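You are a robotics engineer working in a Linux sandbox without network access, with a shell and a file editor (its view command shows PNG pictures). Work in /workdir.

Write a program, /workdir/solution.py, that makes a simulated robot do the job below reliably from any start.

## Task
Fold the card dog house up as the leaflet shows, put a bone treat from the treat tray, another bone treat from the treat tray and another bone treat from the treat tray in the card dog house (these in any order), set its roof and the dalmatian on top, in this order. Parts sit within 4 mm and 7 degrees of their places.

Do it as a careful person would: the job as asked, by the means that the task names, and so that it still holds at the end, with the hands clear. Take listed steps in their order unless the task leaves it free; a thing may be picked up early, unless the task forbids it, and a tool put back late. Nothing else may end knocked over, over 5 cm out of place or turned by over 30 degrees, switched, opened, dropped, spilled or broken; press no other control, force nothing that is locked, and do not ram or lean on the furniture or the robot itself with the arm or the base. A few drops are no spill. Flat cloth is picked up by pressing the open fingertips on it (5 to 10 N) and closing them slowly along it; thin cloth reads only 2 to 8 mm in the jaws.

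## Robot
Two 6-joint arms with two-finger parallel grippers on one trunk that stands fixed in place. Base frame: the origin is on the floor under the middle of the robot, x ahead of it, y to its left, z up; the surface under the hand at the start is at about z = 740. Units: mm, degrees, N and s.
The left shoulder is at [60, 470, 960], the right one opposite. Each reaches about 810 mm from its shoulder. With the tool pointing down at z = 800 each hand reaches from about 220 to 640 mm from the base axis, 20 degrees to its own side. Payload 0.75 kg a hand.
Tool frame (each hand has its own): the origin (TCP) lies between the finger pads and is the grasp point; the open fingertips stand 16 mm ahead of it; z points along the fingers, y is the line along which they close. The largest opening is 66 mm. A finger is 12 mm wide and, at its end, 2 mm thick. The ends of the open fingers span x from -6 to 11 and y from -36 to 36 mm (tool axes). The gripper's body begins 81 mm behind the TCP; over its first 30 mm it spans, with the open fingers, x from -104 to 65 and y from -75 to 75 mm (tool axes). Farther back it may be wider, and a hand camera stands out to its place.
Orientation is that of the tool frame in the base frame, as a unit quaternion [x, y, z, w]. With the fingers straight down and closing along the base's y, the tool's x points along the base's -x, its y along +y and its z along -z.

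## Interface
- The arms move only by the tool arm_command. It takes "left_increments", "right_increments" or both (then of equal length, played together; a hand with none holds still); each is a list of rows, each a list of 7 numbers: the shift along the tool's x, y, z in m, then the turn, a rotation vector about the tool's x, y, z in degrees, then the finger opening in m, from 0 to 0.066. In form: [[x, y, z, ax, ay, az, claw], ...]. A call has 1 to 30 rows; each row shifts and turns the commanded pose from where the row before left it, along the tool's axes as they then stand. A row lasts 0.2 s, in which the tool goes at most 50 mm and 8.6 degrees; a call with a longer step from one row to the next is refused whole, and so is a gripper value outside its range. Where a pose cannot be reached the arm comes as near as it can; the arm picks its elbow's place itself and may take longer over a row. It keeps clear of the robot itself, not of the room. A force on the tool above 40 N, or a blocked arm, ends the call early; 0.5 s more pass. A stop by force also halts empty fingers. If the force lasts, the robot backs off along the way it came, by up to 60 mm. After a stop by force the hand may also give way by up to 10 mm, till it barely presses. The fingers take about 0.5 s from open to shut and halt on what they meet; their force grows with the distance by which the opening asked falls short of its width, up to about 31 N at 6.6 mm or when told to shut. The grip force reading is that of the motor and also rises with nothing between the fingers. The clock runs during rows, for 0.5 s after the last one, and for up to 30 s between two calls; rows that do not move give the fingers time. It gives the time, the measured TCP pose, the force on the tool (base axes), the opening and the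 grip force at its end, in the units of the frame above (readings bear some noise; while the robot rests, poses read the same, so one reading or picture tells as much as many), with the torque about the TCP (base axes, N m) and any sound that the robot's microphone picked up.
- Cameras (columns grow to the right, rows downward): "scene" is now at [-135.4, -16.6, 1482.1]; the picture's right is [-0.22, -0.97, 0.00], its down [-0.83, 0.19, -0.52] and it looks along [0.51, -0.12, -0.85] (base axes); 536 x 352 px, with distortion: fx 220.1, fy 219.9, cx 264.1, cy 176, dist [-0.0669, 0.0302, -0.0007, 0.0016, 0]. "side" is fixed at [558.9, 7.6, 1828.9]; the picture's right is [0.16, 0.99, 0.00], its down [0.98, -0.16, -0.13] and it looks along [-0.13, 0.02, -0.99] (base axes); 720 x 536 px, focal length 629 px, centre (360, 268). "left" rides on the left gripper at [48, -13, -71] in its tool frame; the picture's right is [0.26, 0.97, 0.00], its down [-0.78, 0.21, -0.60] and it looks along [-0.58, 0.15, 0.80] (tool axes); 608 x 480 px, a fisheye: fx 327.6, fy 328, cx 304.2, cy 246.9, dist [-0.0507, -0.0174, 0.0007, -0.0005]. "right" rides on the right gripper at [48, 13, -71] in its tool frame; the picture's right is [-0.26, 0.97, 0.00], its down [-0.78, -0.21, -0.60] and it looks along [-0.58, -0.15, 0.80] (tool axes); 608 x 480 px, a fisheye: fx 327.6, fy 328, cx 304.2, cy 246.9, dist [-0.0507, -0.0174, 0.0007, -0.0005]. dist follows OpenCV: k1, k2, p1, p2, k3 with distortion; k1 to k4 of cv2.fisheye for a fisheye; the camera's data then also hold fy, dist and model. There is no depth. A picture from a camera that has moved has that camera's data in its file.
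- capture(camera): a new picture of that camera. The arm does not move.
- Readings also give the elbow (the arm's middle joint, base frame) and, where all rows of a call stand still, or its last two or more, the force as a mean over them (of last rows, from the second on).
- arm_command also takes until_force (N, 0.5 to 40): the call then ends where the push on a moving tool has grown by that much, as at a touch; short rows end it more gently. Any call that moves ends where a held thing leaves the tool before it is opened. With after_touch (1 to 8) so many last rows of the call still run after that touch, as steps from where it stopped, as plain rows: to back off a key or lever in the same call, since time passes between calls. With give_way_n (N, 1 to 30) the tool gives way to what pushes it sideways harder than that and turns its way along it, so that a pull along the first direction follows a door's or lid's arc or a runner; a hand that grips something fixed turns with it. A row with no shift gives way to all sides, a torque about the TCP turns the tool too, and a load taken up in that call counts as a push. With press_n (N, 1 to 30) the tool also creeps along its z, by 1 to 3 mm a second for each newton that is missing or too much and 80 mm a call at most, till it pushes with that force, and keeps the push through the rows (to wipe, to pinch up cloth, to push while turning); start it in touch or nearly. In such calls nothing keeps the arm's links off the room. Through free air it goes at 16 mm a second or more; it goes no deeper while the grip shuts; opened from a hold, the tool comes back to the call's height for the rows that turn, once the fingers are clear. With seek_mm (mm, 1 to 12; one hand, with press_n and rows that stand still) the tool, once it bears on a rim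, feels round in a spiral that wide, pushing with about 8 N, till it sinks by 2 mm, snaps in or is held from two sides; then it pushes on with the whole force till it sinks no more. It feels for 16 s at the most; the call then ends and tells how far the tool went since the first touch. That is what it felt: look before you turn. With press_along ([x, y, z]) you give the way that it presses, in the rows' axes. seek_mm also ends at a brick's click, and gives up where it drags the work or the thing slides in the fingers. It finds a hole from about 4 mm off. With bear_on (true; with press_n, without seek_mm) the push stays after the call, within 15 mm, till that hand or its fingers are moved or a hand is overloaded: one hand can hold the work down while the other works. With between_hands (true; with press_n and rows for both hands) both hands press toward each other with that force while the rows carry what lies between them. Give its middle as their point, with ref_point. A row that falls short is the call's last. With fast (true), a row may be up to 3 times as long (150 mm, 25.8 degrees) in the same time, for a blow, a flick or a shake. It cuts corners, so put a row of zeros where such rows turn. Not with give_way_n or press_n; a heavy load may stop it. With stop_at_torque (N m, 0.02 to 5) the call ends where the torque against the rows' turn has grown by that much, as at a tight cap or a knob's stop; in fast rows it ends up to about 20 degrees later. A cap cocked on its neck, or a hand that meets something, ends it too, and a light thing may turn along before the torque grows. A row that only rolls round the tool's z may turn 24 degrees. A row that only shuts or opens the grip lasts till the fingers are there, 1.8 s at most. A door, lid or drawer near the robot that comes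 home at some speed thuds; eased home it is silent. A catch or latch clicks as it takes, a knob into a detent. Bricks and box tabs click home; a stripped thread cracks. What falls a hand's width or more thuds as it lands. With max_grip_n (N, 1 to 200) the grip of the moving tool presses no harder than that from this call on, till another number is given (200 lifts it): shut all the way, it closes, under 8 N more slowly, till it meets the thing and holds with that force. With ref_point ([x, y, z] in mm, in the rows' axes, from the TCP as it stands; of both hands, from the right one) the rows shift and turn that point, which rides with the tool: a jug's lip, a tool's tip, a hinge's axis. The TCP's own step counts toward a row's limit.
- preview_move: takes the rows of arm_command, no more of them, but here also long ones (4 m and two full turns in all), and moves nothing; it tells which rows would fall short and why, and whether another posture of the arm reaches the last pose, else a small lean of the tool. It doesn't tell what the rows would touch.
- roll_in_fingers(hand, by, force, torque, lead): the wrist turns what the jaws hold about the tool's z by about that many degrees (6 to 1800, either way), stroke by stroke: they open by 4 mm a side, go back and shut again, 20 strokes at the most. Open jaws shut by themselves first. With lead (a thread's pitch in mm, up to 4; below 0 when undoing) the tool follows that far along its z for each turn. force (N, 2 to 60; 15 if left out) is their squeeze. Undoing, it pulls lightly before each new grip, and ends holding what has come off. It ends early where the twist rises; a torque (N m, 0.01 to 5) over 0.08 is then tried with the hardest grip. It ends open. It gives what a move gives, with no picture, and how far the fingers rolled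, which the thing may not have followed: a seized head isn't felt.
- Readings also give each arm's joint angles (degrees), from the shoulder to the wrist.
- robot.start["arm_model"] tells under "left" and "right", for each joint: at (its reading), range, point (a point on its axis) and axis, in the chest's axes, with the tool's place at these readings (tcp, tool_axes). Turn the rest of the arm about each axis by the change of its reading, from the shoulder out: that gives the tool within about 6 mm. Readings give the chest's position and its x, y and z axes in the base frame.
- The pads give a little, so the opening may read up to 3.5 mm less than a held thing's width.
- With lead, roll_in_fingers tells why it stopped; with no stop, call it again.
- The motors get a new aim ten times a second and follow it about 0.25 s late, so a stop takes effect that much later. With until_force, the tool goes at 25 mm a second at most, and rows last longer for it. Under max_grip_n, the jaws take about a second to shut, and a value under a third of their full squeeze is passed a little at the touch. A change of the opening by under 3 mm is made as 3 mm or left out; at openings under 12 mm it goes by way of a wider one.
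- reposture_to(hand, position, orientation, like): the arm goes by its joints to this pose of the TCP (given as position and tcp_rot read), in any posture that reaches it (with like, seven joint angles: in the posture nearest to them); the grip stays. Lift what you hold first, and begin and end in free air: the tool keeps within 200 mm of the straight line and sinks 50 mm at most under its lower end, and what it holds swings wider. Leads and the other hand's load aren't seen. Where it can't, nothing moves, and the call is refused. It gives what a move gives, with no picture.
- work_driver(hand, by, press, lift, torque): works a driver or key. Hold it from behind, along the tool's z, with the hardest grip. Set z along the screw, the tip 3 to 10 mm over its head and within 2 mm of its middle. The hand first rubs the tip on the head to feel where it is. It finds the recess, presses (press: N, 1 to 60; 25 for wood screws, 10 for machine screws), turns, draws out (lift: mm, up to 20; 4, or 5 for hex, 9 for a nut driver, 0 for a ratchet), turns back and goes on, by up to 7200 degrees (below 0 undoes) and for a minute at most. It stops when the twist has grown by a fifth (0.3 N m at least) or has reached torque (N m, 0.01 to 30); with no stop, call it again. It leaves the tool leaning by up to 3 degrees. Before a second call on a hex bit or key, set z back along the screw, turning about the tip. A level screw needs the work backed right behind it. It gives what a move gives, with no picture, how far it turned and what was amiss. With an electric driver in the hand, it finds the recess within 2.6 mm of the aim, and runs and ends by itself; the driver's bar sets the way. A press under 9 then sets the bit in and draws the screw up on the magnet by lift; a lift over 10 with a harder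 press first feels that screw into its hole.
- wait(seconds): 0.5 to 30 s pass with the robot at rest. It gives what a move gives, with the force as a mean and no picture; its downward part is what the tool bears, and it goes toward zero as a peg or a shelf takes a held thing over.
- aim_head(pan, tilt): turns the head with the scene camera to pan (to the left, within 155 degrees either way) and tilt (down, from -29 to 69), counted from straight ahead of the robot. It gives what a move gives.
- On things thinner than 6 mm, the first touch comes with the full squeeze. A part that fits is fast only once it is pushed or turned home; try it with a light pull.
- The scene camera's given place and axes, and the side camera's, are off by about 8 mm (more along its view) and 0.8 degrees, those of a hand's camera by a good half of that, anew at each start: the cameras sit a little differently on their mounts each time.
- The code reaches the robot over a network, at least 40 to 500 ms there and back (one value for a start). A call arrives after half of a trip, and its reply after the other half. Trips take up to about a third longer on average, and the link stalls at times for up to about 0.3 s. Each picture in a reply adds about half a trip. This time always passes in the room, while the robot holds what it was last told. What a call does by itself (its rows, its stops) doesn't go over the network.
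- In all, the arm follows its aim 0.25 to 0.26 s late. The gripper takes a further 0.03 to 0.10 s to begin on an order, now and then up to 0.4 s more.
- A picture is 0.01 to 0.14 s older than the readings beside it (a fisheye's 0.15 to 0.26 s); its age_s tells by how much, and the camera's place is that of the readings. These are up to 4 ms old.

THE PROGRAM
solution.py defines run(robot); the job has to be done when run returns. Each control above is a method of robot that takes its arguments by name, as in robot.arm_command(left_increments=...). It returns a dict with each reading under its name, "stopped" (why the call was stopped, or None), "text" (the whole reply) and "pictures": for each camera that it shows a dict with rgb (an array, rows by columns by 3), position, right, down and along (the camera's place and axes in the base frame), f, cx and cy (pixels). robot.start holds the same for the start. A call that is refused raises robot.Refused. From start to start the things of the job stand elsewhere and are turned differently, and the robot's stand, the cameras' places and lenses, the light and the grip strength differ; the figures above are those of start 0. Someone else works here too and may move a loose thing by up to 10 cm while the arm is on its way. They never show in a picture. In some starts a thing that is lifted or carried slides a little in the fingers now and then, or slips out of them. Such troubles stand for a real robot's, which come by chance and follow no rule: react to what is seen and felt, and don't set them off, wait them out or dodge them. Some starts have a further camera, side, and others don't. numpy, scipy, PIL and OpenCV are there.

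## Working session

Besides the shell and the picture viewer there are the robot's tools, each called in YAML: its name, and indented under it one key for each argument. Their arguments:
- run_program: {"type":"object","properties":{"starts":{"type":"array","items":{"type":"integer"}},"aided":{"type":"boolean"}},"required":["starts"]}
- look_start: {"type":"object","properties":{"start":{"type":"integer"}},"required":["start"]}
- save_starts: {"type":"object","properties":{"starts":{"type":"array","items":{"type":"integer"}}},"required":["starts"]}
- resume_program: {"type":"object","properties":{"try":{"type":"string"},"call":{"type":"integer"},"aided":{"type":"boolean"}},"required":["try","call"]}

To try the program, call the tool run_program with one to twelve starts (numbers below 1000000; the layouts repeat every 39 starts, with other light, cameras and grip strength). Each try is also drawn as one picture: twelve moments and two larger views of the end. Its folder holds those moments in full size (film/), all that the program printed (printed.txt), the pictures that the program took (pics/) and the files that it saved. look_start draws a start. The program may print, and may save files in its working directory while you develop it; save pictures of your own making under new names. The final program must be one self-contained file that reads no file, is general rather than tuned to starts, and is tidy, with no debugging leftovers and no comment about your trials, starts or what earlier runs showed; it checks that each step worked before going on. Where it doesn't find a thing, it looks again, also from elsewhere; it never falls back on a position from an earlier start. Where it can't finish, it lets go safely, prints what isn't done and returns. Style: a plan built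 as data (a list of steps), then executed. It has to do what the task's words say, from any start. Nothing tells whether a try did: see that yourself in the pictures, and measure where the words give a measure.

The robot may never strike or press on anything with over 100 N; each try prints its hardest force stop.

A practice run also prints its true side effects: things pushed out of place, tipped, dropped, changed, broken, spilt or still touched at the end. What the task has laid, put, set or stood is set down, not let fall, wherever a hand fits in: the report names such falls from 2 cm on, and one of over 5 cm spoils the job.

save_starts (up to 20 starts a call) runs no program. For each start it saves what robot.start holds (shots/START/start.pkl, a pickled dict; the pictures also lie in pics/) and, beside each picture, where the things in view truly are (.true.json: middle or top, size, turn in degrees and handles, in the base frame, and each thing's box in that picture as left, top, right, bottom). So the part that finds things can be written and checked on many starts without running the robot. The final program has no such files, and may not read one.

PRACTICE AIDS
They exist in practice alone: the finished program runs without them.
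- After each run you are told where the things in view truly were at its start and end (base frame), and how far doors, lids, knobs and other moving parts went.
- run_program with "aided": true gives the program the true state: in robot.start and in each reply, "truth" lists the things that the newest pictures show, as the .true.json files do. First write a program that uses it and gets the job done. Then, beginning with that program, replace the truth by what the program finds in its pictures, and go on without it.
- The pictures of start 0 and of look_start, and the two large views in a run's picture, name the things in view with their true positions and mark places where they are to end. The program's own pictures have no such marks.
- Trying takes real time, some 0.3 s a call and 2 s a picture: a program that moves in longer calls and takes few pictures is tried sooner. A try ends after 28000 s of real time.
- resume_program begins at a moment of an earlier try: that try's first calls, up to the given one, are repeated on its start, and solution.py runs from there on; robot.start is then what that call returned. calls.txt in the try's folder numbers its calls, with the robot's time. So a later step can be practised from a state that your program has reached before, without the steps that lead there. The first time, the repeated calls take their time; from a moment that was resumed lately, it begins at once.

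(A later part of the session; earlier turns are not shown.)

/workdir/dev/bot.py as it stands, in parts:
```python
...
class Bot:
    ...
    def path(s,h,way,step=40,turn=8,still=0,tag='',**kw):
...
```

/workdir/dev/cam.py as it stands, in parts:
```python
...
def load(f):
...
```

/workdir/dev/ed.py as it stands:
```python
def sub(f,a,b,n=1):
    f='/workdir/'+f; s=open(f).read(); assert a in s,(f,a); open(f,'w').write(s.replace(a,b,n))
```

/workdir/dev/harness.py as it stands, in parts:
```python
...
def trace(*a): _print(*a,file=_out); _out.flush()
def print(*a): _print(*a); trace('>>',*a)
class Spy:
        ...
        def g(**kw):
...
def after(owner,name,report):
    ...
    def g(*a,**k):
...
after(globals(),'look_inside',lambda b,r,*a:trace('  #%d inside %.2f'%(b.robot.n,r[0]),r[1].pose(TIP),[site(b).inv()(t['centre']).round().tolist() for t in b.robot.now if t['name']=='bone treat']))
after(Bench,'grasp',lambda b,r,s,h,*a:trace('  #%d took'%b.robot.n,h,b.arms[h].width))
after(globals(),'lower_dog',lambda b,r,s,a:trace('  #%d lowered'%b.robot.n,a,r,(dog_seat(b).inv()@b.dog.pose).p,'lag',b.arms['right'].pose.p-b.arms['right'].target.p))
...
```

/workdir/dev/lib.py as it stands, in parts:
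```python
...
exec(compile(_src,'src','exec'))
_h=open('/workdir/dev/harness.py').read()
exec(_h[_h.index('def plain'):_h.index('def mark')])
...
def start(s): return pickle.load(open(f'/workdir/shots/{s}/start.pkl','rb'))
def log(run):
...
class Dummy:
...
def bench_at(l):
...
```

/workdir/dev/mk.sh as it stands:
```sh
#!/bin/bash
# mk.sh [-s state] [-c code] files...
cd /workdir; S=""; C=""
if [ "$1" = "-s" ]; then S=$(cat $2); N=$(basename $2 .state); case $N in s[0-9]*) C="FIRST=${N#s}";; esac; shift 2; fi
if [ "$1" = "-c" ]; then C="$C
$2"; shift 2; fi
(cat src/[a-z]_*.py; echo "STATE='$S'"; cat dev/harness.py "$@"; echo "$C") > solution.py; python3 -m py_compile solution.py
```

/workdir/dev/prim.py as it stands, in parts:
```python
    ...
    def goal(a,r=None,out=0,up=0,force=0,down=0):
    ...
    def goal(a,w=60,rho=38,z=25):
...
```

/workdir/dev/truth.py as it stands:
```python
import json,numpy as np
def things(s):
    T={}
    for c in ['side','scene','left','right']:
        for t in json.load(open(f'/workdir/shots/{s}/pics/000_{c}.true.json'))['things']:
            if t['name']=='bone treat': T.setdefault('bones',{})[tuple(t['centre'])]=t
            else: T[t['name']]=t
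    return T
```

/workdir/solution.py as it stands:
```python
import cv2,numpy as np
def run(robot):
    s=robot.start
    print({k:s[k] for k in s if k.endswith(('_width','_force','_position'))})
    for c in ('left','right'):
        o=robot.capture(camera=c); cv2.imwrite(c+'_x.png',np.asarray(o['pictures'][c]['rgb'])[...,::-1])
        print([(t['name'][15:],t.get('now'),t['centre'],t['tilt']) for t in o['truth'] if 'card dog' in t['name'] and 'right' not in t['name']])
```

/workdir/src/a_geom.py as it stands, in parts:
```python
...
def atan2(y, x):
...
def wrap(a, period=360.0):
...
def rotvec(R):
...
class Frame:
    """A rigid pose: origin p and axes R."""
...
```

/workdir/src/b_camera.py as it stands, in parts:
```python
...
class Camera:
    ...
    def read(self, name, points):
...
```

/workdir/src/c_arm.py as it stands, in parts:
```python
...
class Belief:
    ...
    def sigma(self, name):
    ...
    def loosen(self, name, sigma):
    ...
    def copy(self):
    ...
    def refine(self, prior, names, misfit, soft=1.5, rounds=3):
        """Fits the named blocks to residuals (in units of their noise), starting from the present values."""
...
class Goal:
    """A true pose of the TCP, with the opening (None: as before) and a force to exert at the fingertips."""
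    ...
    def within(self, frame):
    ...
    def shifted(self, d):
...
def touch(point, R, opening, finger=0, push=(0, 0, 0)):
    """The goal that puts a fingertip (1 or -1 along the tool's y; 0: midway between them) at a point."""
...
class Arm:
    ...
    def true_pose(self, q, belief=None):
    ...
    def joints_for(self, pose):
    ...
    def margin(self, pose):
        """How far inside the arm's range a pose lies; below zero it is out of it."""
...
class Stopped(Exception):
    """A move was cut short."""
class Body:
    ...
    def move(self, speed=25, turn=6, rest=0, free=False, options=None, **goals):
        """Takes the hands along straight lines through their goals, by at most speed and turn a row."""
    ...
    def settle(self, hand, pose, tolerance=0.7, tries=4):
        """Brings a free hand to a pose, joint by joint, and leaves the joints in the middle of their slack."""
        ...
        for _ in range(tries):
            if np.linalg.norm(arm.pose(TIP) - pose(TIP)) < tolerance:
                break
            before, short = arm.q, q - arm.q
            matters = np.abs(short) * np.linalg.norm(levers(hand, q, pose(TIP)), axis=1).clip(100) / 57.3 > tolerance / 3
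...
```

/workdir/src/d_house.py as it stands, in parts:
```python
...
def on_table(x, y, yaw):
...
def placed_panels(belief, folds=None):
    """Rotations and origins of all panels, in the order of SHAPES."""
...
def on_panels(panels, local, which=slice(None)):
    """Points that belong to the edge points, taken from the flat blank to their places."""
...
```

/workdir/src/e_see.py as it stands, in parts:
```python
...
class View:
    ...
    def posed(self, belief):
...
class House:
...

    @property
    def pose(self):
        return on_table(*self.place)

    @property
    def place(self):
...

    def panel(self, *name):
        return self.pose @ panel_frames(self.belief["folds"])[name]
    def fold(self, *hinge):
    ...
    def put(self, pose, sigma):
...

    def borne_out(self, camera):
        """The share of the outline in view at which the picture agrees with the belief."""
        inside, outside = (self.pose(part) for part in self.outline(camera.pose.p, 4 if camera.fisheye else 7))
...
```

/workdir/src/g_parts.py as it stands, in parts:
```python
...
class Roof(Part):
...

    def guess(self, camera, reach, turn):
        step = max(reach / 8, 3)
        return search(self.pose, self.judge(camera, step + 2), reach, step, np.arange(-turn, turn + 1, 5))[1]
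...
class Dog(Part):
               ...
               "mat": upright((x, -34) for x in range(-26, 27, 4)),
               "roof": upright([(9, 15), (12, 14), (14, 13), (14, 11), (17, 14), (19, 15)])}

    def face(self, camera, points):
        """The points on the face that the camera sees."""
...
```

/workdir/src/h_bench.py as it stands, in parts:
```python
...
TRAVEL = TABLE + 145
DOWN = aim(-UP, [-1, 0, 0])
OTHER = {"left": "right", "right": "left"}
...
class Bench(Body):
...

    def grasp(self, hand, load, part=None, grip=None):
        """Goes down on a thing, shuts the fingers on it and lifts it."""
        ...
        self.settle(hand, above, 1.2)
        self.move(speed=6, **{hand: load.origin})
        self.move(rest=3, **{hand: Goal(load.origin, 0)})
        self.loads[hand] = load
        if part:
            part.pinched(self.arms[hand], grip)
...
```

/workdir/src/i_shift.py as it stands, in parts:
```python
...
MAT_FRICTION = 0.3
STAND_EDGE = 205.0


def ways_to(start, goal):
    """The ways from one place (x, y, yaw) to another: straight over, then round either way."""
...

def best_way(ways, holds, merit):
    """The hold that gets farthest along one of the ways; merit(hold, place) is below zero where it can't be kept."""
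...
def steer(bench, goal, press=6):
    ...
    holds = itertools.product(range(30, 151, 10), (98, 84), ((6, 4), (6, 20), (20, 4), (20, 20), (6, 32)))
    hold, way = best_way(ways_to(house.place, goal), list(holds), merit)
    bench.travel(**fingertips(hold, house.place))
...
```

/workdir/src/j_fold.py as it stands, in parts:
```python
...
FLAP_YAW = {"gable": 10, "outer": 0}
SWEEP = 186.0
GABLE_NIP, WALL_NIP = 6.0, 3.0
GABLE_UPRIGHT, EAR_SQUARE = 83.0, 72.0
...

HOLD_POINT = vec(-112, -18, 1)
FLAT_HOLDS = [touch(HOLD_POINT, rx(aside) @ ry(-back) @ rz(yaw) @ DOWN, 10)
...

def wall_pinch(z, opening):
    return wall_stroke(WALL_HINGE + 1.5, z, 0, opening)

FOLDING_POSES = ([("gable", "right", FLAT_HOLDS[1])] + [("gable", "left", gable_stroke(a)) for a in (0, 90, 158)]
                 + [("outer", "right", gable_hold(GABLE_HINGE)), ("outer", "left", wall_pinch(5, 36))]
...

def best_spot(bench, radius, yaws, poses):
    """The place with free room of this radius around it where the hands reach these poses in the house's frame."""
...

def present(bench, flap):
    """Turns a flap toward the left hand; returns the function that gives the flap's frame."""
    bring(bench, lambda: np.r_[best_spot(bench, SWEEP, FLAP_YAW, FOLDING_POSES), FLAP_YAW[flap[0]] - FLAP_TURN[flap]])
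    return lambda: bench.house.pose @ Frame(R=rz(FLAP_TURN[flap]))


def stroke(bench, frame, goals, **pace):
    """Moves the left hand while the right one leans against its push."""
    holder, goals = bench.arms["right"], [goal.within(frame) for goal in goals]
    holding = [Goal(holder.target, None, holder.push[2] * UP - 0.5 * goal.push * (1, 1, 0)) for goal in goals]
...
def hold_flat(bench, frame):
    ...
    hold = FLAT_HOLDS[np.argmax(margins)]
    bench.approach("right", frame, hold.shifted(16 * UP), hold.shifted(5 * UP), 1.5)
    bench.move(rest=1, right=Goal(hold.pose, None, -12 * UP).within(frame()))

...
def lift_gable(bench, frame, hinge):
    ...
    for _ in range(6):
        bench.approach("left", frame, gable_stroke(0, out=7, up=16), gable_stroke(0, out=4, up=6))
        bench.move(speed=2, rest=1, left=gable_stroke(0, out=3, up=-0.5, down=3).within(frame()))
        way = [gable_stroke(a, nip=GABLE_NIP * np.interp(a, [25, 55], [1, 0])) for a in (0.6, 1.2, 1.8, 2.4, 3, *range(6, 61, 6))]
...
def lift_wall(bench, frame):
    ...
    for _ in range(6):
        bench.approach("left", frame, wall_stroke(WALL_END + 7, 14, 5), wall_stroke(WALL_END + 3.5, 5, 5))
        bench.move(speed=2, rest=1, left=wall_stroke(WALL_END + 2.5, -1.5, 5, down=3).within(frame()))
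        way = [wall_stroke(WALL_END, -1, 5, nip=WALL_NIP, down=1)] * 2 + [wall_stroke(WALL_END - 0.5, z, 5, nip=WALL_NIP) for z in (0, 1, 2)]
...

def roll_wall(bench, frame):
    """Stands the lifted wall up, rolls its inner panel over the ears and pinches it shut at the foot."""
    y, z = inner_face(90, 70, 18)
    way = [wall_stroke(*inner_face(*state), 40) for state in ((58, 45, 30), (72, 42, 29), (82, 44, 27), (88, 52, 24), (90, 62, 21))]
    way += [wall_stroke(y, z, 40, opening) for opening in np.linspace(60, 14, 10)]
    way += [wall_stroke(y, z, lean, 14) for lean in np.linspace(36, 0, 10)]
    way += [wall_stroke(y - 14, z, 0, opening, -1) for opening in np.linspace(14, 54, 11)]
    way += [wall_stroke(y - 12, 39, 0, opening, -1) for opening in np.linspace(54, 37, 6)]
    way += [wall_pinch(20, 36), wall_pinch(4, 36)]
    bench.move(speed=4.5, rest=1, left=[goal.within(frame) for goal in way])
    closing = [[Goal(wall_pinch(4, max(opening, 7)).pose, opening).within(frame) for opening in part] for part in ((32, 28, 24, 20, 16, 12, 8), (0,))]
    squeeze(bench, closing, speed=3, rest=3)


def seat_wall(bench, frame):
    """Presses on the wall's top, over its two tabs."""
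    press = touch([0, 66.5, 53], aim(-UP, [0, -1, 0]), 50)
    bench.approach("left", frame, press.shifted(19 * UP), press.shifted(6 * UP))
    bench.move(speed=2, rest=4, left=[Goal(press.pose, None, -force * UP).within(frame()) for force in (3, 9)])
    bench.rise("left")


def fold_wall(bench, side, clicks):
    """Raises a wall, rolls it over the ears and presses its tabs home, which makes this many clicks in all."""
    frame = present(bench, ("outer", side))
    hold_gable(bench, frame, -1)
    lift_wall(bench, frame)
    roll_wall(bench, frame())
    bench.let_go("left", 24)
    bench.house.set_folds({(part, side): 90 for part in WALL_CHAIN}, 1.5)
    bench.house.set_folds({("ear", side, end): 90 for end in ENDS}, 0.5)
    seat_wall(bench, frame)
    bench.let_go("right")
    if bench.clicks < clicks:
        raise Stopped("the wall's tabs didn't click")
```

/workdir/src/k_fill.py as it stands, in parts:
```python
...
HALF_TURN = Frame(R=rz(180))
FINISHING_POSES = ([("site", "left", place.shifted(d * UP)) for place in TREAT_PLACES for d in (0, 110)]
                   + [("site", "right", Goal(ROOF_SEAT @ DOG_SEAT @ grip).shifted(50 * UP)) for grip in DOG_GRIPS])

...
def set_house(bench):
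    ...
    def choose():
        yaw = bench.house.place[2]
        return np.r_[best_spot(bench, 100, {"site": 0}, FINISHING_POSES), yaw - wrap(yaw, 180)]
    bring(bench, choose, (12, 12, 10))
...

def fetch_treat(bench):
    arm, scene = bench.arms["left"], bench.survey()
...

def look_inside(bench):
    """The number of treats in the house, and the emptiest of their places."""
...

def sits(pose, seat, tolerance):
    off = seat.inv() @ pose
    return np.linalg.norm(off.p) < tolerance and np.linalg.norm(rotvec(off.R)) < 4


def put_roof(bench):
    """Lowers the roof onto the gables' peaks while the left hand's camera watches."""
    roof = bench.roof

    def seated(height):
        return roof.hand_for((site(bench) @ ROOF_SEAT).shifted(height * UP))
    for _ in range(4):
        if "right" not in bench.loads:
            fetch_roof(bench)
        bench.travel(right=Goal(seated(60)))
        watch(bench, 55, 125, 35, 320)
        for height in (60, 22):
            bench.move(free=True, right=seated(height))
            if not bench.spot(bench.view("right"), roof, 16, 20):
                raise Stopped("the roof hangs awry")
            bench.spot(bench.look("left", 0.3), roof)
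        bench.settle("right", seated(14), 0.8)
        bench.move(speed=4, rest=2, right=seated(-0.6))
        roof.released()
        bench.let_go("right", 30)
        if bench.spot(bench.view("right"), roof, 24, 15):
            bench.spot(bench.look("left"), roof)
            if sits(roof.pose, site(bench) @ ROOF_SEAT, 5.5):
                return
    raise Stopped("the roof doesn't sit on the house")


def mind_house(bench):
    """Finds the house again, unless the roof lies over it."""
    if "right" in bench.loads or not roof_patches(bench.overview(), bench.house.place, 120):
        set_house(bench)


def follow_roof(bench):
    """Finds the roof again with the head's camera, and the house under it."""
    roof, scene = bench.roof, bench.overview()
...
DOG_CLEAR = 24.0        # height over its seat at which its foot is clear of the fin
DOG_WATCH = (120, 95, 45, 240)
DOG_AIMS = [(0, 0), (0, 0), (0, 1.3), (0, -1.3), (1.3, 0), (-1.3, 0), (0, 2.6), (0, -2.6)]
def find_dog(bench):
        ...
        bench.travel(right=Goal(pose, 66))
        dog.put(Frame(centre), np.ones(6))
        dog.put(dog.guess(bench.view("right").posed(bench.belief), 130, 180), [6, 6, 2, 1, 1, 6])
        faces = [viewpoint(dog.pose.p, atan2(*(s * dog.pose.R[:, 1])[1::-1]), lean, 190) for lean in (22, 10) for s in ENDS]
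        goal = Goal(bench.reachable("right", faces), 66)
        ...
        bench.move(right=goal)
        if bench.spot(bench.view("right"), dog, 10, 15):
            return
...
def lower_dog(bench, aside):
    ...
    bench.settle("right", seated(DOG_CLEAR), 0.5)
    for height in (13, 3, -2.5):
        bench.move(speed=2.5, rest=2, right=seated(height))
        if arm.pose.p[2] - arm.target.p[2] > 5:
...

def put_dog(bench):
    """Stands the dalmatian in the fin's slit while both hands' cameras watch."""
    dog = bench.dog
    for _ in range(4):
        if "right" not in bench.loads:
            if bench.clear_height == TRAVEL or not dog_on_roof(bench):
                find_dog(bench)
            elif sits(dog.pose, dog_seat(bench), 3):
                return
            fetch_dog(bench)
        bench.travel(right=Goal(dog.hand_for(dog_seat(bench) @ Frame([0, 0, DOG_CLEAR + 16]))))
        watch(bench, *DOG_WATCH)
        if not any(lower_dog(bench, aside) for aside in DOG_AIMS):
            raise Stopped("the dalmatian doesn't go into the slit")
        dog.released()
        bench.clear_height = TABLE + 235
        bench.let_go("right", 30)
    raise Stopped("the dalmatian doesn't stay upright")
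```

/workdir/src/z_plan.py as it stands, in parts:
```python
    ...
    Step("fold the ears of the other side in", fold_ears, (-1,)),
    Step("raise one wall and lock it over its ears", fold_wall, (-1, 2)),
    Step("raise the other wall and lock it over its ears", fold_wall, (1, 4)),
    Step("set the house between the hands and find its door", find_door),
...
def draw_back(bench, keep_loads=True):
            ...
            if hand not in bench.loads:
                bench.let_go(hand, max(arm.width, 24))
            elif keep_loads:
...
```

View /workdir/v/a.png

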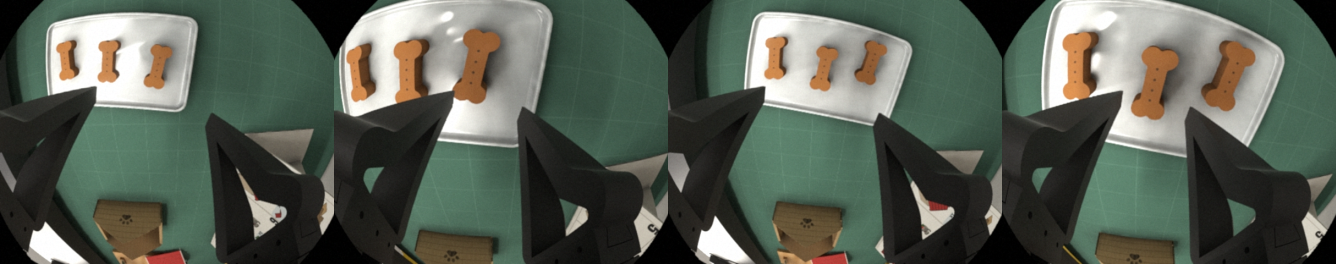

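```bash
cd /workdir/dev; python3 - <<'E'
from lib import *
b=Bench(Dummy(start(0))); a=b.arms['left']
for az,lean,dist in ((180,35,300),(180,30,280),(180,25,260),(170,35,300),(180,40,300),(0,30,280)):
    print(az,lean,dist,[[int(a.margin(viewpoint(vec(x,y,795),az,lean,dist))) for y in(-70,-30,20,120)] for x in (320,360,410,450)], viewpoint(vec(320,0,795),az,lean,dist).p, a.joints_for(viewpoint(vec(360,0,795),az,lean,dist))[0])
for r in sorted(glob.glob('/workdir/runs/0[34][09]_*/trace.txt')):
    t=open(r).read()
    if 'MARK s11' in t: print([l for l in t[:t.index('MARK s11')].split('\n') if 'survey' in l][-1].split('survey')[1].split('q')[0],end='')
E
```

```text
180 35 300 [[18, 35, 44, 54], [18, 35, 44, 51], [16, 34, 44, 47], [13, 32, 42, 44]] [154.3   0.  936.4] [ 87.7  26.7  83.  -37.3  72.7  99.9]
180 30 280 [[17, 36, 45, 51], [16, 35, 44, 48], [12, 30, 43, 45], [7, 26, 41, 43]] [182.6   0.  937.5] [ 82.5  26.7  80.9 -32.   71.1  92.8]
180 25 260 [[15, 34, 45, 49], [12, 30, 43, 47], [6, 24, 41, 44], [0, 18, 38, 43]] [209.7   0.  934.8] [ 77.5  27.8  78.  -26.4  70.4  85.6]
170 35 300 [[37, 44, 52, 45], [37, 44, 48, 43], [36, 43, 45, 38], [34, 42, 42, 35]] [156.8  28.8 936.4] [ 86.8  18.1  96.9 -39.5  62.4  94.9]
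180 40 300 [[21, 33, 42, 50], [22, 33, 42, 52], [21, 33, 42, 47], [18, 32, 41, 44]] [142.6   0.  921.5] [ 90.8  28.5  85.3 -42.8  72.6 106.5]
0 30 280 [[-76, -62, -45, -15], [-90, -76, -60, -31], [-108, -95, -79, -52], [-122, -110, -95, -69]] [457.4   0.  937.5] [  41.1   66.6   11.9   23.4  123.1 -129.7]
 [375.2 -22.8 361.6]  [386.4 -29.2 181.2]  [367.1  -8.5 180.8]  [386.6 -28.7 181.6]  [368.5  -8.6 180.8]  [378.9 -21.1 180.6]  [370.6  -7.1 181.2]  [382.7 -21.6 181.2]  [380.  -21.5 183.2]  [ 379.7  -14.5 -178.7]  [351.4   6.6 357.2]  [388.3 -20.4 359.6]  [385.1 -22.4 183.2]  [365.3  -5.2 360.5]  [329.1  11.2 356.8]  [378.3 -27.    2.1]  [368.1 -13.   -0.5] 
```

```bash
cd /workdir; python3 - <<'E'
import sys; sys.path.insert(0,'dev')
from ed import sub
# --- touch-down
sub('src/h_bench.py','''    def grasp(self, hand, load, part=None, grip=None):''','''    def bear(self, hand, goal):
        """Sets a hand down at a goal, learns from the touch how high it truly is, and presses as the goal says."""
        arm, level = self.arms[hand], goal.pose(TIP)[2]
        for _ in range(3):
            self.move(speed=3, rest=1, **{hand: Goal(goal.pose, goal.opening, -TOUCH * UP)})
            above = arm.pose(TIP)[2] - level
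            if above > 9:
                raise Stopped(f"something lies under the {hand} hand")
            self.belief.loosen(arm.blocks[1], [0, 0, 2, 0, 0, 0])
            self.belief.refine(self.belief.copy(), arm.blocks, lambda: (arm.pose(TIP)[2:] - level) / 0.4, soft=50)
            if above > -2.5:
                break
        if goal.push[2] < -TOUCH:
            self.move(rest=1, **{hand: goal})
        if arm.force[2] > HARDEST_PRESS:
            self.move(rest=1, **{hand: Goal(goal.pose, goal.opening, goal.push * (HARDEST_PRESS / arm.force[2]) ** 2)})

    def grasp(self, hand, load, part=None, grip=None):''')
sub('src/h_bench.py','''        self.move(speed=6, **{hand: load.origin})
''','''        self.move(speed=6, **{hand: load.origin})
        if self.arms[hand].pose.p[2] > load.origin.p[2] + 7:
            raise Stopped(f"the fingers don't get round the {load.name}")
''')
sub('src/h_bench.py','''DOWN = aim(''','''TOUCH, HARDEST_PRESS = 3.0, 26.0
DOWN = aim(''')
sub('src/c_arm.py','''            if np.linalg.norm(arm.pose(TIP) - pose(TIP)) < tolerance:
                break
''','''            if np.linalg.norm(arm.pose(TIP) - pose(TIP)) < tolerance or arm.force[2] > 14:
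                break
''')
sub('src/j_fold.py','''    bench.approach("right", frame, hold.shifted(16 * UP), hold.shifted(5 * UP), 1.5)
    bench.move(rest=1, right=Goal(hold.pose, None, -12 * UP).within(frame()))''','''    bench.approach("right", frame, hold.shifted(18 * UP), hold.shifted(7 * UP), 1.5)
    bench.bear("right", Goal(hold.pose, None, -12 * UP).within(frame()))''')
sub('src/j_fold.py','HOLD_POINT = vec(-112, -18, 1)','HOLD_POINT = vec(-112, -18, 2.5)')
sub('src/j_fold.py','''gable_stroke(0, out=7, up=16), gable_stroke(0, out=4, up=6))
        bench.move(speed=2, rest=1, left=gable_stroke(0, out=3, up=-0.5, down=3).within(frame()))''','''gable_stroke(0, out=7, up=18), gable_stroke(0, out=4, up=7))
        bench.bear("left", gable_stroke(0, out=3).within(frame()))''')
sub('src/j_fold.py','''wall_stroke(WALL_END + 7, 14, 5), wall_stroke(WALL_END + 3.5, 5, 5))
        bench.move(speed=2, rest=1, left=wall_stroke(WALL_END + 2.5, -1.5, 5, down=3).within(frame()))''','''wall_stroke(WALL_END + 7, 17, 5), wall_stroke(WALL_END + 3.5, 6, 5))
        bench.bear("left", wall_stroke(WALL_END + 2.5, -1, 5).within(frame()))''')
# --- spots and ways
s=open('src/j_fold.py').read()
a,b=s.index('def best_spot'),s.index('def stroke(')
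s=s[:a]+'''def present(bench, flap):
    """Turns a flap toward the left hand; returns the function that gives the flap's frame."""
    kind, yaw = flap[0], FLAP_YAW[flap[0]] - FLAP_TURN[flap]
    fingers = [rz(FLAP_YAW[kind]) @ vec(x, FLAP_REACH[kind] + 14, 0) for x in (-8, 8)]
    bring(bench, lambda: best_place(bench, yaw, FOLDING_POSES, fingers))
    return lambda: bench.house.pose @ Frame(R=rz(FLAP_TURN[flap]))


'''+s[b:]
s=s.replace('SWEEP = 186.0\n','FLAP_REACH = {"gable": GABLE_APEX, "outer": WALL_END}\n')
a,b=s.index('FOLDING_POSES = '),s.index('def present')
s=s[:a]+'''FOLDING_POSES = [(hand, Frame(R=rz(FLAP_YAW[kind])) @ goal.pose) for kind, hand, goals in (
    ("gable", "right", [FLAT_HOLDS[1]]),
    ("gable", "left", [gable_stroke(angle) for angle in (0, 90, 158)]),
    ("outer", "right", [gable_hold(GABLE_HINGE)]),
    ("outer", "left", [wall_pinch(5, 36), wall_stroke(WALL_END, 0, 5), wall_stroke(150, 45, 40)]),
    ("outer", "left", [ear_stroke(end, angle) for end in ENDS for angle in (-30, 150)])) for goal in goals]


'''+s[b:]
a,b=s.index('def roll_wall'),s.index('def seat_wall')
s=s[:a]+'''def roll_wall(bench, frame):
    """Stands the lifted wall up and rolls its inner panel over the ears, until the fingers straddle it."""
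    states = ((58, 45, 30), (72, 42, 29), (82, 44, 27), (88, 52, 24), (90, 62, 21))
    way = [wall_stroke(*inner_face(*state), 40) for state in states]
    way += [wall_stroke(*WALL_BACK, 40, opening) for opening in np.linspace(60, 14, 10)]
    way += [wall_stroke(*WALL_BACK, lean, 14) for lean in np.linspace(36, 0, 10)]
    way += [wall_straddle(opening) for opening in np.linspace(14, 54, 11)]
    bench.move(speed=4.5, left=[goal.within(frame) for goal in way])


def shut_wall(bench, frame):
    """Pushes the inner panel down and pinches the wall shut at its foot; says whether it did shut."""
    way = [wall_stroke(WALL_BACK[0] - 12, 39, 0, opening, -1) for opening in np.linspace(54, 37, 6)]
    bench.move(speed=4.5, rest=1, left=[goal.within(frame) for goal in way + [wall_pinch(20, 36), wall_pinch(4, 36)]])
    closing = [[Goal(wall_pinch(4, max(opening, 7)).pose, opening).within(frame) for opening in part]
               for part in (range(32, 7, -4), (0,))]
    squeeze(bench, closing, speed=3, rest=3)
    width = bench.arms["left"].width
    bench.let_go("left", max(width + 18, 24))
    return width < 12


'''+s[b:]
s=s.replace('''def wall_pinch(z, opening):''','''WALL_BACK = inner_face(90, 70, 18)


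def wall_straddle(opening):
    return wall_stroke(WALL_BACK[0] - 14, WALL_BACK[1], 0, opening, -1)


def wall_pinch(z, opening):''')
a=s.index('def seat_wall')
s=s[:a]+'''def seat_wall(bench, frame):
    """Presses on the wall's top, over its two tabs."""
    press = touch([0, 66.5, 53], aim(-UP, [0, -1, 0]), 50)
    bench.approach("left", frame, press.shifted(19 * UP), press.shifted(7 * UP))
    bench.move(speed=2, rest=4, left=[Goal(press.pose, None, -force * UP).within(frame()) for force in (3, 9)])
    bench.rise("left")


def mind_wall(bench, side):
    """Finds how a wall stands after a stroke that was cut short."""
    shapes = [(outer, bend / 2, bend / 2) for outer in range(0, 91, 6) for bend in range(0, 181, 10)]
    overview = touch([30, 95, 190], leaning(8), 66)
    inspect(bench, present(bench, ("outer", side)), overview, [(part, side) for part in WALL_CHAIN], shapes)


def fold_wall(bench, side):
    """Raises a wall, rolls it over the ears and presses its two tabs home."""
    house, frame = bench.house, present(bench, ("outer", side))
    hold_gable(bench, frame, -1)
    if house.fold("outer", side) < 70:
        bench.clicks = 0
        lift_wall(bench, frame)
        roll_wall(bench, frame())
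    else:
        bench.approach("left", frame, wall_straddle(54).shifted(10 * UP))
    shut = shut_wall(bench, frame())
    house.set_folds({(part, side): 90 for part in WALL_CHAIN}, 1.5)
    house.set_folds({("ear", side, end): 90 for end in ENDS}, 0.5)
    if not shut:
        raise Stopped("the wall doesn't shut")
    seat_wall(bench, frame)
    bench.let_go("right")
    if bench.clicks < 2:
        raise Stopped("the wall's tabs didn't click")
'''
open('src/j_fold.py','w').write(s)
s=open('src/i_shift.py').read()
a,b=s.index('def ways_to'),s.index('def best_way')
s=s[:a]+'''SPOTS = np.stack(np.meshgrid(np.arange(304, 481, 8.0), np.arange(-120, 201, 8.0)), -1).reshape(-1, 2)


def room_to_turn(bench, spots):
    """How far the house keeps from other things while it turns on these spots."""
    return bench.plan.room(spots) - np.linalg.norm(bench.house.footprint, axis=1).max()


def best_place(bench, yaw, poses, fingers=()):
    """The place (x, y, yaw) with room for the house and for fingers beside it, where hands reach poses around it."""
    spots = np.vstack([bench.house.place[:2], SPOTS])
    taken = np.vstack([bench.house.footprint @ rz(yaw).T, *fingers])[:, :2]
    merits = (np.minimum(bench.plan.room(spots[:, None] + taken).min(1), 20) + np.clip(room_to_turn(bench, spots), -20, 14) / 2
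              + np.minimum(spots[:, 0] - bench.plan.edge - 0.62 * np.linalg.norm(taken, axis=1).max(), 0) / 2
              - np.linalg.norm(spots - (390, 15), axis=1) / 25 - np.linalg.norm(spots - spots[0], axis=1) / 15)
    best = (-np.inf, None)
    for k in np.argsort(-merits):
        if merits[k] < best[0]:
            break
        margin = min(bench.arms[hand].margin(on_table(*spots[k], 0) @ pose) for hand, pose in poses)
        best = max(best, (merits[k] + 6 * min(margin - 4, 0), k))
    return np.r_[spots[best[1]], yaw]


def ways_to(bench, goal):
    """The ways to a place (x, y, yaw): over to where there is room to turn, round either way, and on."""
    start, spots = bench.house.place, np.vstack([goal[:2], SPOTS[SPOTS[:, 0] > bench.plan.edge + 85]])
    turn = wrap(goal[2] - start[2])
    pivot = spots[np.argmax(np.minimum(room_to_turn(bench, spots), 12) - np.linalg.norm(spots - goal[:2], axis=1) / 8)]
    if abs(turn) < 15:
        pivot = (start + goal)[:2] / 2
    for turn in [turn] if abs(turn) < 150 else [turn, turn - 360 * np.sign(turn)]:
        stops = np.array([start, [*pivot, start[2]], [*pivot, start[2] + turn], [*goal[:2], start[2] + turn]])
        counts = np.ceil(np.linalg.norm(np.diff(stops, axis=0) / (15, 15, 9), axis=1)).astype(int)
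        yield np.vstack([start] + [np.linspace(a, b, count + 1)[1:] for a, b, count in zip(stops, stops[1:], counts)])


'''+s[b:]
s=s.replace('STAND_EDGE = 205.0\n\n\nSPOTS','STAND_EDGE = 205.0\nSPOTS').replace('ways_to(house.place, goal)','ways_to(bench, goal)')
open('src/i_shift.py','w').write(s)
sub('src/e_see.py','''    def panel(self, *name):''','''    @property
    def footprint(self):
        return self.pose.inv()(on_panels(placed_panels(self.belief), EDGE_POINT))[::3] * (1, 1, 0)

    def panel(self, *name):''')
sub('src/k_fill.py','''FINISHING_POSES = ([("site", "left", place.shifted(d * UP)) for place in TREAT_PLACES for d in (0, 110)]
                   + [("site", "right", Goal(ROOF_SEAT @ DOG_SEAT @ grip).shifted(50 * UP)) for grip in DOG_GRIPS])''','''ROOF_WATCH = (55, 180, 35, 300)
FINISHING_POSES = ([("left", place.pose.shifted(d * UP)) for place in TREAT_PLACES for d in (0, 110)]
                   + [("right", (ROOF_SEAT @ DOG_SEAT @ grip).shifted(50 * UP)) for grip in DOG_GRIPS])''')
sub('src/k_fill.py','return np.r_[best_spot(bench, 100, {"site": 0}, FINISHING_POSES), yaw - wrap(yaw, 180)]','return best_place(bench, yaw - wrap(yaw, 180), FINISHING_POSES, Roof.corners * 1.2)')
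sub('src/z_plan.py','fold_wall, (-1, 2))','fold_wall, (-1,), lambda bench: mind_wall(bench, -1))')
sub('src/z_plan.py','fold_wall, (1, 4))','fold_wall, (1,), lambda bench: mind_wall(bench, 1))')
sub('src/z_plan.py','max(arm.width, 24)','max(arm.width + 14, 24)')
# --- treats
s=open('src/k_fill.py').read()
a,b=s.index('def fetch_treat'),s.index('def look_inside')
s=s[:a]+'''def close_in(bench, treat):
    """Takes the left hand over a treat until two looks agree; returns the treat's pose, or None if it is gone."""
    bench.travel(left=Goal(treat_grip(bench, treat), 66))
    for look in range(5):
        near = treats_seen(bench, bench.view("left").posed(bench.belief), treat.p, 140, 1)
        if not near:
            return None
        before, treat = treat, min(near, key=lambda other: np.linalg.norm(other.p - treat.p))
        if look and np.linalg.norm(treat.p - before.p) < 6:
            return treat
        bench.move(free=True, left=Goal(treat_grip(bench, treat).shifted(40 * UP), TREAT_GRIP.opening))
    return None


def fetch_treat(bench):
    def ease(treat):
        return bench.arms["left"].margin(treat_grip(bench, treat))
    treats = [treat for treat in treats_seen(bench, bench.survey(), (420, 300), 360, 3) if ease(treat) > -8]
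    for treat in sorted(treats, key=lambda treat: treat.p[1] / 100 - min(ease(treat), 20)):
        treat = close_in(bench, treat)
        if treat:
            return bench.grasp("left", Load("treat", treat_grip(bench, treat), 10, 7))
    raise Stopped("no treat is to be seen")


'''+s[b:]
# --- roof
a,b=s.index('def sits'),s.index('def mind_house')
s=s[:a]+'''def sits(pose, seat, tolerance):
    off = seat.inv() @ pose
    return np.linalg.norm(off.p / tolerance) < 1 and np.linalg.norm(rotvec(off.R)) < 3.5


def lower_roof(bench):
    """Lowers the roof onto the gables' peaks, and shifts it along its ridge until it lies midway."""
    roof, along = bench.roof, 0

    def seated(height):
        return roof.hand_for(site(bench) @ ROOF_SEAT @ Frame([0, along, height]))
    bench.travel(right=Goal(seated(60)))
    for height in (60, 22):
        bench.move(free=True, right=seated(height))
        if not bench.spot(bench.view("right"), roof, 16, 20):
            raise Stopped("the roof hangs awry")
        bench.spot(bench.look("left", 0.3), roof)
    for attempt in range(4):
        if attempt:
            bench.move(speed=8, free=True, right=seated(18))
        bench.settle("right", seated(12), 0.8)
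        bench.move(speed=4, rest=2, right=seated(-0.6))
        bench.spot(bench.look("left", 0.3), roof)
        off = site(bench).inv()(roof.pose.p)[1]
        if abs(off) < 1.3:
            return
        along = np.clip(along - off / 2, -3, 3)


def put_roof(bench):
    """Sets the roof on while the left hand's camera watches from the side."""
    roof = bench.roof
    for _ in range(4):
        if "right" not in bench.loads:
            fetch_roof(bench)
        watch(bench, *ROOF_WATCH)
        bench.look("left")
        lower_roof(bench)
        roof.released()
        bench.let_go("right", 30)
        if bench.spot(bench.view("right"), roof, 24, 15):
            bench.spot(bench.look("left", 0.5), roof)
            if sits(roof.pose, site(bench) @ ROOF_SEAT, (12, 2.8, 9)):
                return
    raise Stopped("the roof doesn't sit on the house")


'''+s[b:]
# --- dog
s=s.replace('''        dog.put(Frame(centre), np.ones(6))
        dog.put(dog.guess(bench.view("right").posed(bench.belief), 130, 180), [6, 6, 2, 1, 1, 6])
''','''        dog.put(dog.on_board(bench.view("right").posed(bench.belief), centre), [6, 6, 2, 1, 1, 6])
''')
s=s.replace('''    for height in (13, 3, -2.5):
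        bench.move(speed=2.5, rest=2, right=seated(height))''','''    for height, ahead in ((13, 0), (5, 0), (4, DOG_POISE), (-2, DOG_POISE)):
        bench.move(speed=2.5, rest=2, right=seated(height, ahead))''')
s=s.replace('''    def seated(height):
        return dog.hand_for(dog_seat(bench) @ Frame([*aside, height]))''','''    def seated(height, ahead=0):
        return dog.hand_for(dog_seat(bench) @ Frame([aside[0] + ahead, aside[1], height]))''')
s=s.replace('''DOG_WATCH =''','''DOG_POISE = 2.5         # shift toward its head that brings its weight over the fin
DOG_WATCH =''')
a=s.index('def put_dog')
s=s[:a]+'''def put_dog(bench):
    """Stands the dalmatian in the fin's slit while both hands' cameras watch."""
    dog = bench.dog
    for tries_left in range(4, -1, -1):
        if "right" not in bench.loads:
            if bench.clear_height == TRAVEL or not dog_on_roof(bench):
                find_dog(bench)
            elif sits(dog.pose, dog_seat(bench), 3):
                return
            if not tries_left:
                break
            fetch_dog(bench)
        bench.travel(right=Goal(dog.hand_for(dog_seat(bench) @ Frame([0, 0, DOG_CLEAR + 16]))))
        watch(bench, *DOG_WATCH)
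        if not any(lower_dog(bench, aside) for aside in DOG_AIMS):
            raise Stopped("the dalmatian doesn't go into the slit")
        dog.released()
        bench.clear_height = TABLE + 235
        bench.let_go("right", 30)
    raise Stopped("the dalmatian doesn't stay upright")
'''
open('src/k_fill.py','w').write(s)
s=open('src/g_parts.py').read()
a,b=s.index('    def guess(self, camera, reach, turn):\n        edgewise'),s.index('    def borne_out(self, camera):\n        return np.mean(camera.read("spots"')
s=s[:a]+'''    def by_colour(self, camera, R, places):
        return sum(camera.read(name, points @ R.T + places).mean(1) for name, points in self.colours.items())

    def on_board(self, camera, centre):
        """Its likeliest pose among all that stand upright on a board with this middle."""
        def judge(R, places):
            busy = camera.read("contrast", self.colours["pale"] @ R.T + places).mean(1)
            wood = camera.read("wood", self.ground @ R.T + places).mean(1)
            return (self.by_colour(camera, R, places) + busy) * np.minimum(wood / 0.6, 1)
        return search(Frame(centre), judge, 130, 4, np.arange(-180, 180, 8))[1]

    def guess(self, camera, reach, turn):
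        def judge(R, places):
            spots = np.clip(camera.read("spots", self.spots @ R.T + places), -0.2, 0.3).mean(1)
            return spots + self.by_colour(camera, R, places) / 12
        edgewise = self.pose.p[2] > TABLE + 120 or self.arm
        plane = self.pose.R[:, [2, 0, 1]] if edgewise else np.eye(3)
        return search(self.pose, judge, reach, 1, np.arange(-turn, turn + 1, 3), plane=plane)[1]

'''+s[b:]
s=s.replace('''    def face(self, camera''','''    ground = np.array([(x, y, -50) for x in range(-36, 37, 12) for y in (-16, 16)], float)

    def face(self, camera''').replace('(19, 15)])}\n\n    ground','(19, 15)])}\n    ground')
open('src/g_parts.py','w').write(s)
sub('src/k_fill.py','bench.spot(bench.view("right"), dog, 10, 15)','bench.spot(bench.view("right"), dog, 14, 18)')
# --- harness
sub('dev/harness.py','''after(Bench,'grasp',''','''def _bear(s,hand,goal,f=Bench.bear):
    a=s.arms[hand]; z=lambda q=a.q.copy():a.true_pose(q)(TIP); z0=z(); f(s,hand,goal)
    trace('  #%d bear'%s.robot.n,hand[0],'corr',z()-z0,'F',a.force.round(),'push',a.push[2].round(1))
Bench.bear=_bear
after(Bench,'grasp',''')
E
cd dev; cat > t23.py <<'E'
from lib import *
cases=pickle.load(open('/tmp/dogcases.pkl','rb'))
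for r,n,l in cases:
    b,v=bench_at(l); cam=v.posed(b.belief); T={t['name']:t for t in l['truth']}; d=T['stamped dalmatian']; h=T['roof holder']
    p=b.dog.on_board(cam,vec(*h['centre'][:2],804)); print('%s/%d d%.0f y%.0f;'%(r[-2:],n,np.linalg.norm(p.p[:2]-d['centre'][:2]),wrap(atan2(p.R[1,0],p.R[0,0])-d['yaw'])),end=' ')
print()
import __main__
for run in ('040_start52','040_start60','040_start49'):
  L=log(run)
  for n,l in L.items():
    if l['tag'][-2:]==['bring','survey'] or l['tag'][-1]=='survey' and n<8:
        b,v=bench_at(l); b.relocate(v,130,10,np.arange(-48,49,6)) if b.belief.sigma('house')[0]<50 else b.relocate(v,300,10,np.arange(-90,91,6)); b.plan=Plan(v.posed(b.belief),b.house); out=[]
        if b.house.finished: continue
        for flap in (('gable',-1),('outer',1),('outer',-1)):
            kind,yaw=flap[0],FLAP_YAW[flap[0]]-FLAP_TURN[flap]
            fingers=[rz(FLAP_YAW[kind])@vec(x,FLAP_REACH[kind]+14,0) for x in (-8,8)]
            t=time.time(); g=best_place(b,yaw,FOLDING_POSES,fingers); w=list(ways_to(b,g))[0]
            out.append('%s room %.0f piv %s %.0f'%(g[:2],b.plan.room(g[:2]+np.vstack([b.house.footprint@rz(yaw).T,*fingers])[:,:2]).min(),w[len(w)//2][:2],room_to_turn(b,w[len(w)//2][None,:2])[0]))
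        print(run[-2:],n,b.house.place,*out,'%.1fs'%(time.time()-t))
    if n>(310 if '52' in run else 62): break
E
python3 t23.py
```

```text
t0/438 d11 y9; t0/436 d154 y-87; t0/441 d6 y1; 41/448 d5 y9; 43/456 d4 y0; 44/469 d9 y8; 45/464 d5 y-1; 46/532 d6 y-4; 47/525 d9 y4; 48/501 d7 y0; 49/496 d9 y-4; 50/461 d6 y0; 51/481 d6 y8; 53/474 d5 y-3; 54/516 d9 y2; 55/449 d6 y-5; 56/463 d4 y1; 57/451 d3 y-3; 58/524 d3 y13; 59/453 d7 y2; 59/458 d3 y-6; 59/463 d32 y-174; 59/468 d69 y58; 59/473 d190 y146; 
52 6 [286.6 -68.4 -29.8] [368. -24.] room 20 piv [336. -24.] 12 [368. -16.] room 11 piv [336. -16.] 13 [360. -16.] room 13 piv [336. -16.] 13 0.0s
52 7 [287.2 -69.6 -29.7] [368. -24.] room 20 piv [336. -24.] 12 [368. -16.] room 10 piv [336. -24.] 12 [368. -24.] room 6 piv [336. -24.] 12 0.0s
52 18 [365.9 -24.3   4.5] [368. -16.] room 16 piv [312.  -8.] 14 [368. -16.] room 0 piv [312.  -8.] 14 [368. -16.] room 0 piv [312.  -8.] 14 0.1s
52 29 [364.4 -14.5  12.9] [364.4 -14.5] room 21 piv [312.  -8.] 14 [364.4 -14.5] room 0 piv [312.  -8.] 14 [364.4 -14.5] room 0 piv [312.  -8.] 14 0.1s
52 67 [363.1 -18.3  12.3] [363.1 -18.3] room 22 piv [312.  -8.] 14 [368. -16.] room 0 piv [312.  -8.] 14 [368. -16.] room 0 piv [312.  -8.] 14 0.1s
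52 78 [ 370.3  -15.3 -169.8] [368. -16.] room 22 piv [369.2 -15.6] 6 [368. -32.] room 12 piv [352. -24.] 11 [368. -32.] room 12 piv [352. -24.] 11 0.0s
52 105 [ 368.5  -16.9 -171.1] [368. -16.] room 22 piv [368.2 -16.5] 4 [368. -32.] room 12 piv [344. -24.] 13 [368. -32.] room 12 piv [344. -24.] 13 0.0s
52 115 [368.2 -11.9  91.4] [368.  -8.] room 20 piv [368.  -8.] 11 [368.2 -11.9] room 22 piv [368.2 -11.9] 8 [368.  -8.] room 19 piv [368.  -8.] 11 0.0s
52 160 [364.9  -9.1  93.5] [364.9  -9.1] room 23 piv [364.9  -9.1] 12 [364.9  -9.1] room 19 piv [364.9  -9.1] 12 [364.9  -9.1] room 15 piv [364.9  -9.1] 12 0.0s
52 170 [365.   -6.5 -91.3] [365.   -6.5] room 23 piv [365.   -6.5] 13 [368. -24.] room 24 piv [352. -16.] 15 [368. -24.] room 24 piv [366.5 -15.3] 6 0.0s
52 216 [364.1  -6.5 -91.3] [364.1  -6.5] room 24 piv [364.1  -6.5] 14 [368. -24.] room 24 piv [352. -16.] 15 [368. -24.] room 24 piv [366.  -15.3] 7 0.0s
52 238 [363.   -4.4 -90.4] [363.   -4.4] room 25 piv [363.   -4.4] 14 [368. -24.] room 24 piv [352. -16.] 15 [368. -24.] room 24 piv [365.5 -14.2] 8 0.0s
52 260 [360.7  -7.3 -89.4] [368.  -8.] room 20 piv [360.  -8.] 14 [368. -24.] room 24 piv [352. -16.] 12 [368. -24.] room 24 piv [364.3 -15.6] 5 0.0s
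52 304 [363.3  -8.7 -89. ] [363.3  -8.7] room 41 piv [360.  -8.] 12 [368. -24.] room 16 piv [352. -16.] 12 [368. -24.] room 16 piv [365.6 -16.3] 4 0.0s
52 314 [364.4  -2.7  91.6] [364.4  -2.7] room 68 piv [364.4  -2.7] 16 [364.4  -2.7] room 20 piv [364.4  -2.7] 16 [364.4  -2.7] room 33 piv [364.4  -2.7] 16 0.0s
60 6 [434.9 -37.8 -26.5] [408. -40.] room 50 piv [408. -40.] 14 [408. -40.] room 33 piv [408. -40.] 14 [408. -40.] room 30 piv [408. -40.] 14 0.0s
60 7 [436.6 -39.3 -26.5] [408. -40.] room 52 piv [408. -40.] 16 [408. -40.] room 35 piv [408. -40.] 16 [408. -40.] room 32 piv [408. -40.] 16 0.0s
60 18 [397.6 -43.5  11.3] [408. -40.] room 62 piv [408. -40.] 17 [416. -32.] room 38 piv [416. -32.] 20 [416. -32.] room 35 piv [416. -32.] 20 0.0s
60 60 [397.8 -44.7   8.8] [400. -40.] room 74 piv [400. -40.] 15 [408. -32.] room 45 piv [408. -32.] 17 [408. -32.] room 44 piv [408. -32.] 17 0.0s
60 71 [412.3 -29.2 172.2] [412.3 -29.2] room 62 piv [412.3 -29.2] 17 [412.3 -29.2] room 41 piv [412.3 -29.2] 17 [412.3 -29.2] room 41 piv [412.3 -29.2] 17 0.0s
49 6 [435.4  24.9 -60.1] [400.   0.] room 53 piv [400.   0.] 15 [408.  -8.] room 21 piv [408.  -8.] 19 [408.  -8.] room 21 piv [408.  -8.] 19 0.0s
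49 7 [435.1  25.8 -60.1] [400.   0.] room 53 piv [400.   0.] 16 [408.  -8.] room 21 piv [408.  -8.] 19 [408.  -8.] room 21 piv [408.  -8.] 19 0.0s
49 18 [398.4  14.7  -1. ] [384.   0.] room 64 piv [384.   0.] 15 [384.   0.] room 21 piv [384.   0.] 15 [392.  -8.] room 20 piv [392.  -8.] 21 0.0s
49 28 [395.2  -5.1   7.1] [395.2  -5.1] room 65 piv [395.2  -5.1] 18 [392.  -8.] room 21 piv [392.  -8.] 21 [392.  -8.] room 20 piv [392.  -8.] 21 0.0s
```

```bash
cd /workdir; python3 - <<'E'
import sys; sys.path.insert(0,'dev')
from ed import sub
sub('src/j_fold.py','wall_stroke(WALL_END + 7, 17, 5)','wall_stroke(WALL_END - 10, 17, 5)')
E
dev/mk.sh; python3 -m pyflakes solution.py 2>/dev/null | head
```

```text
(no output)
```

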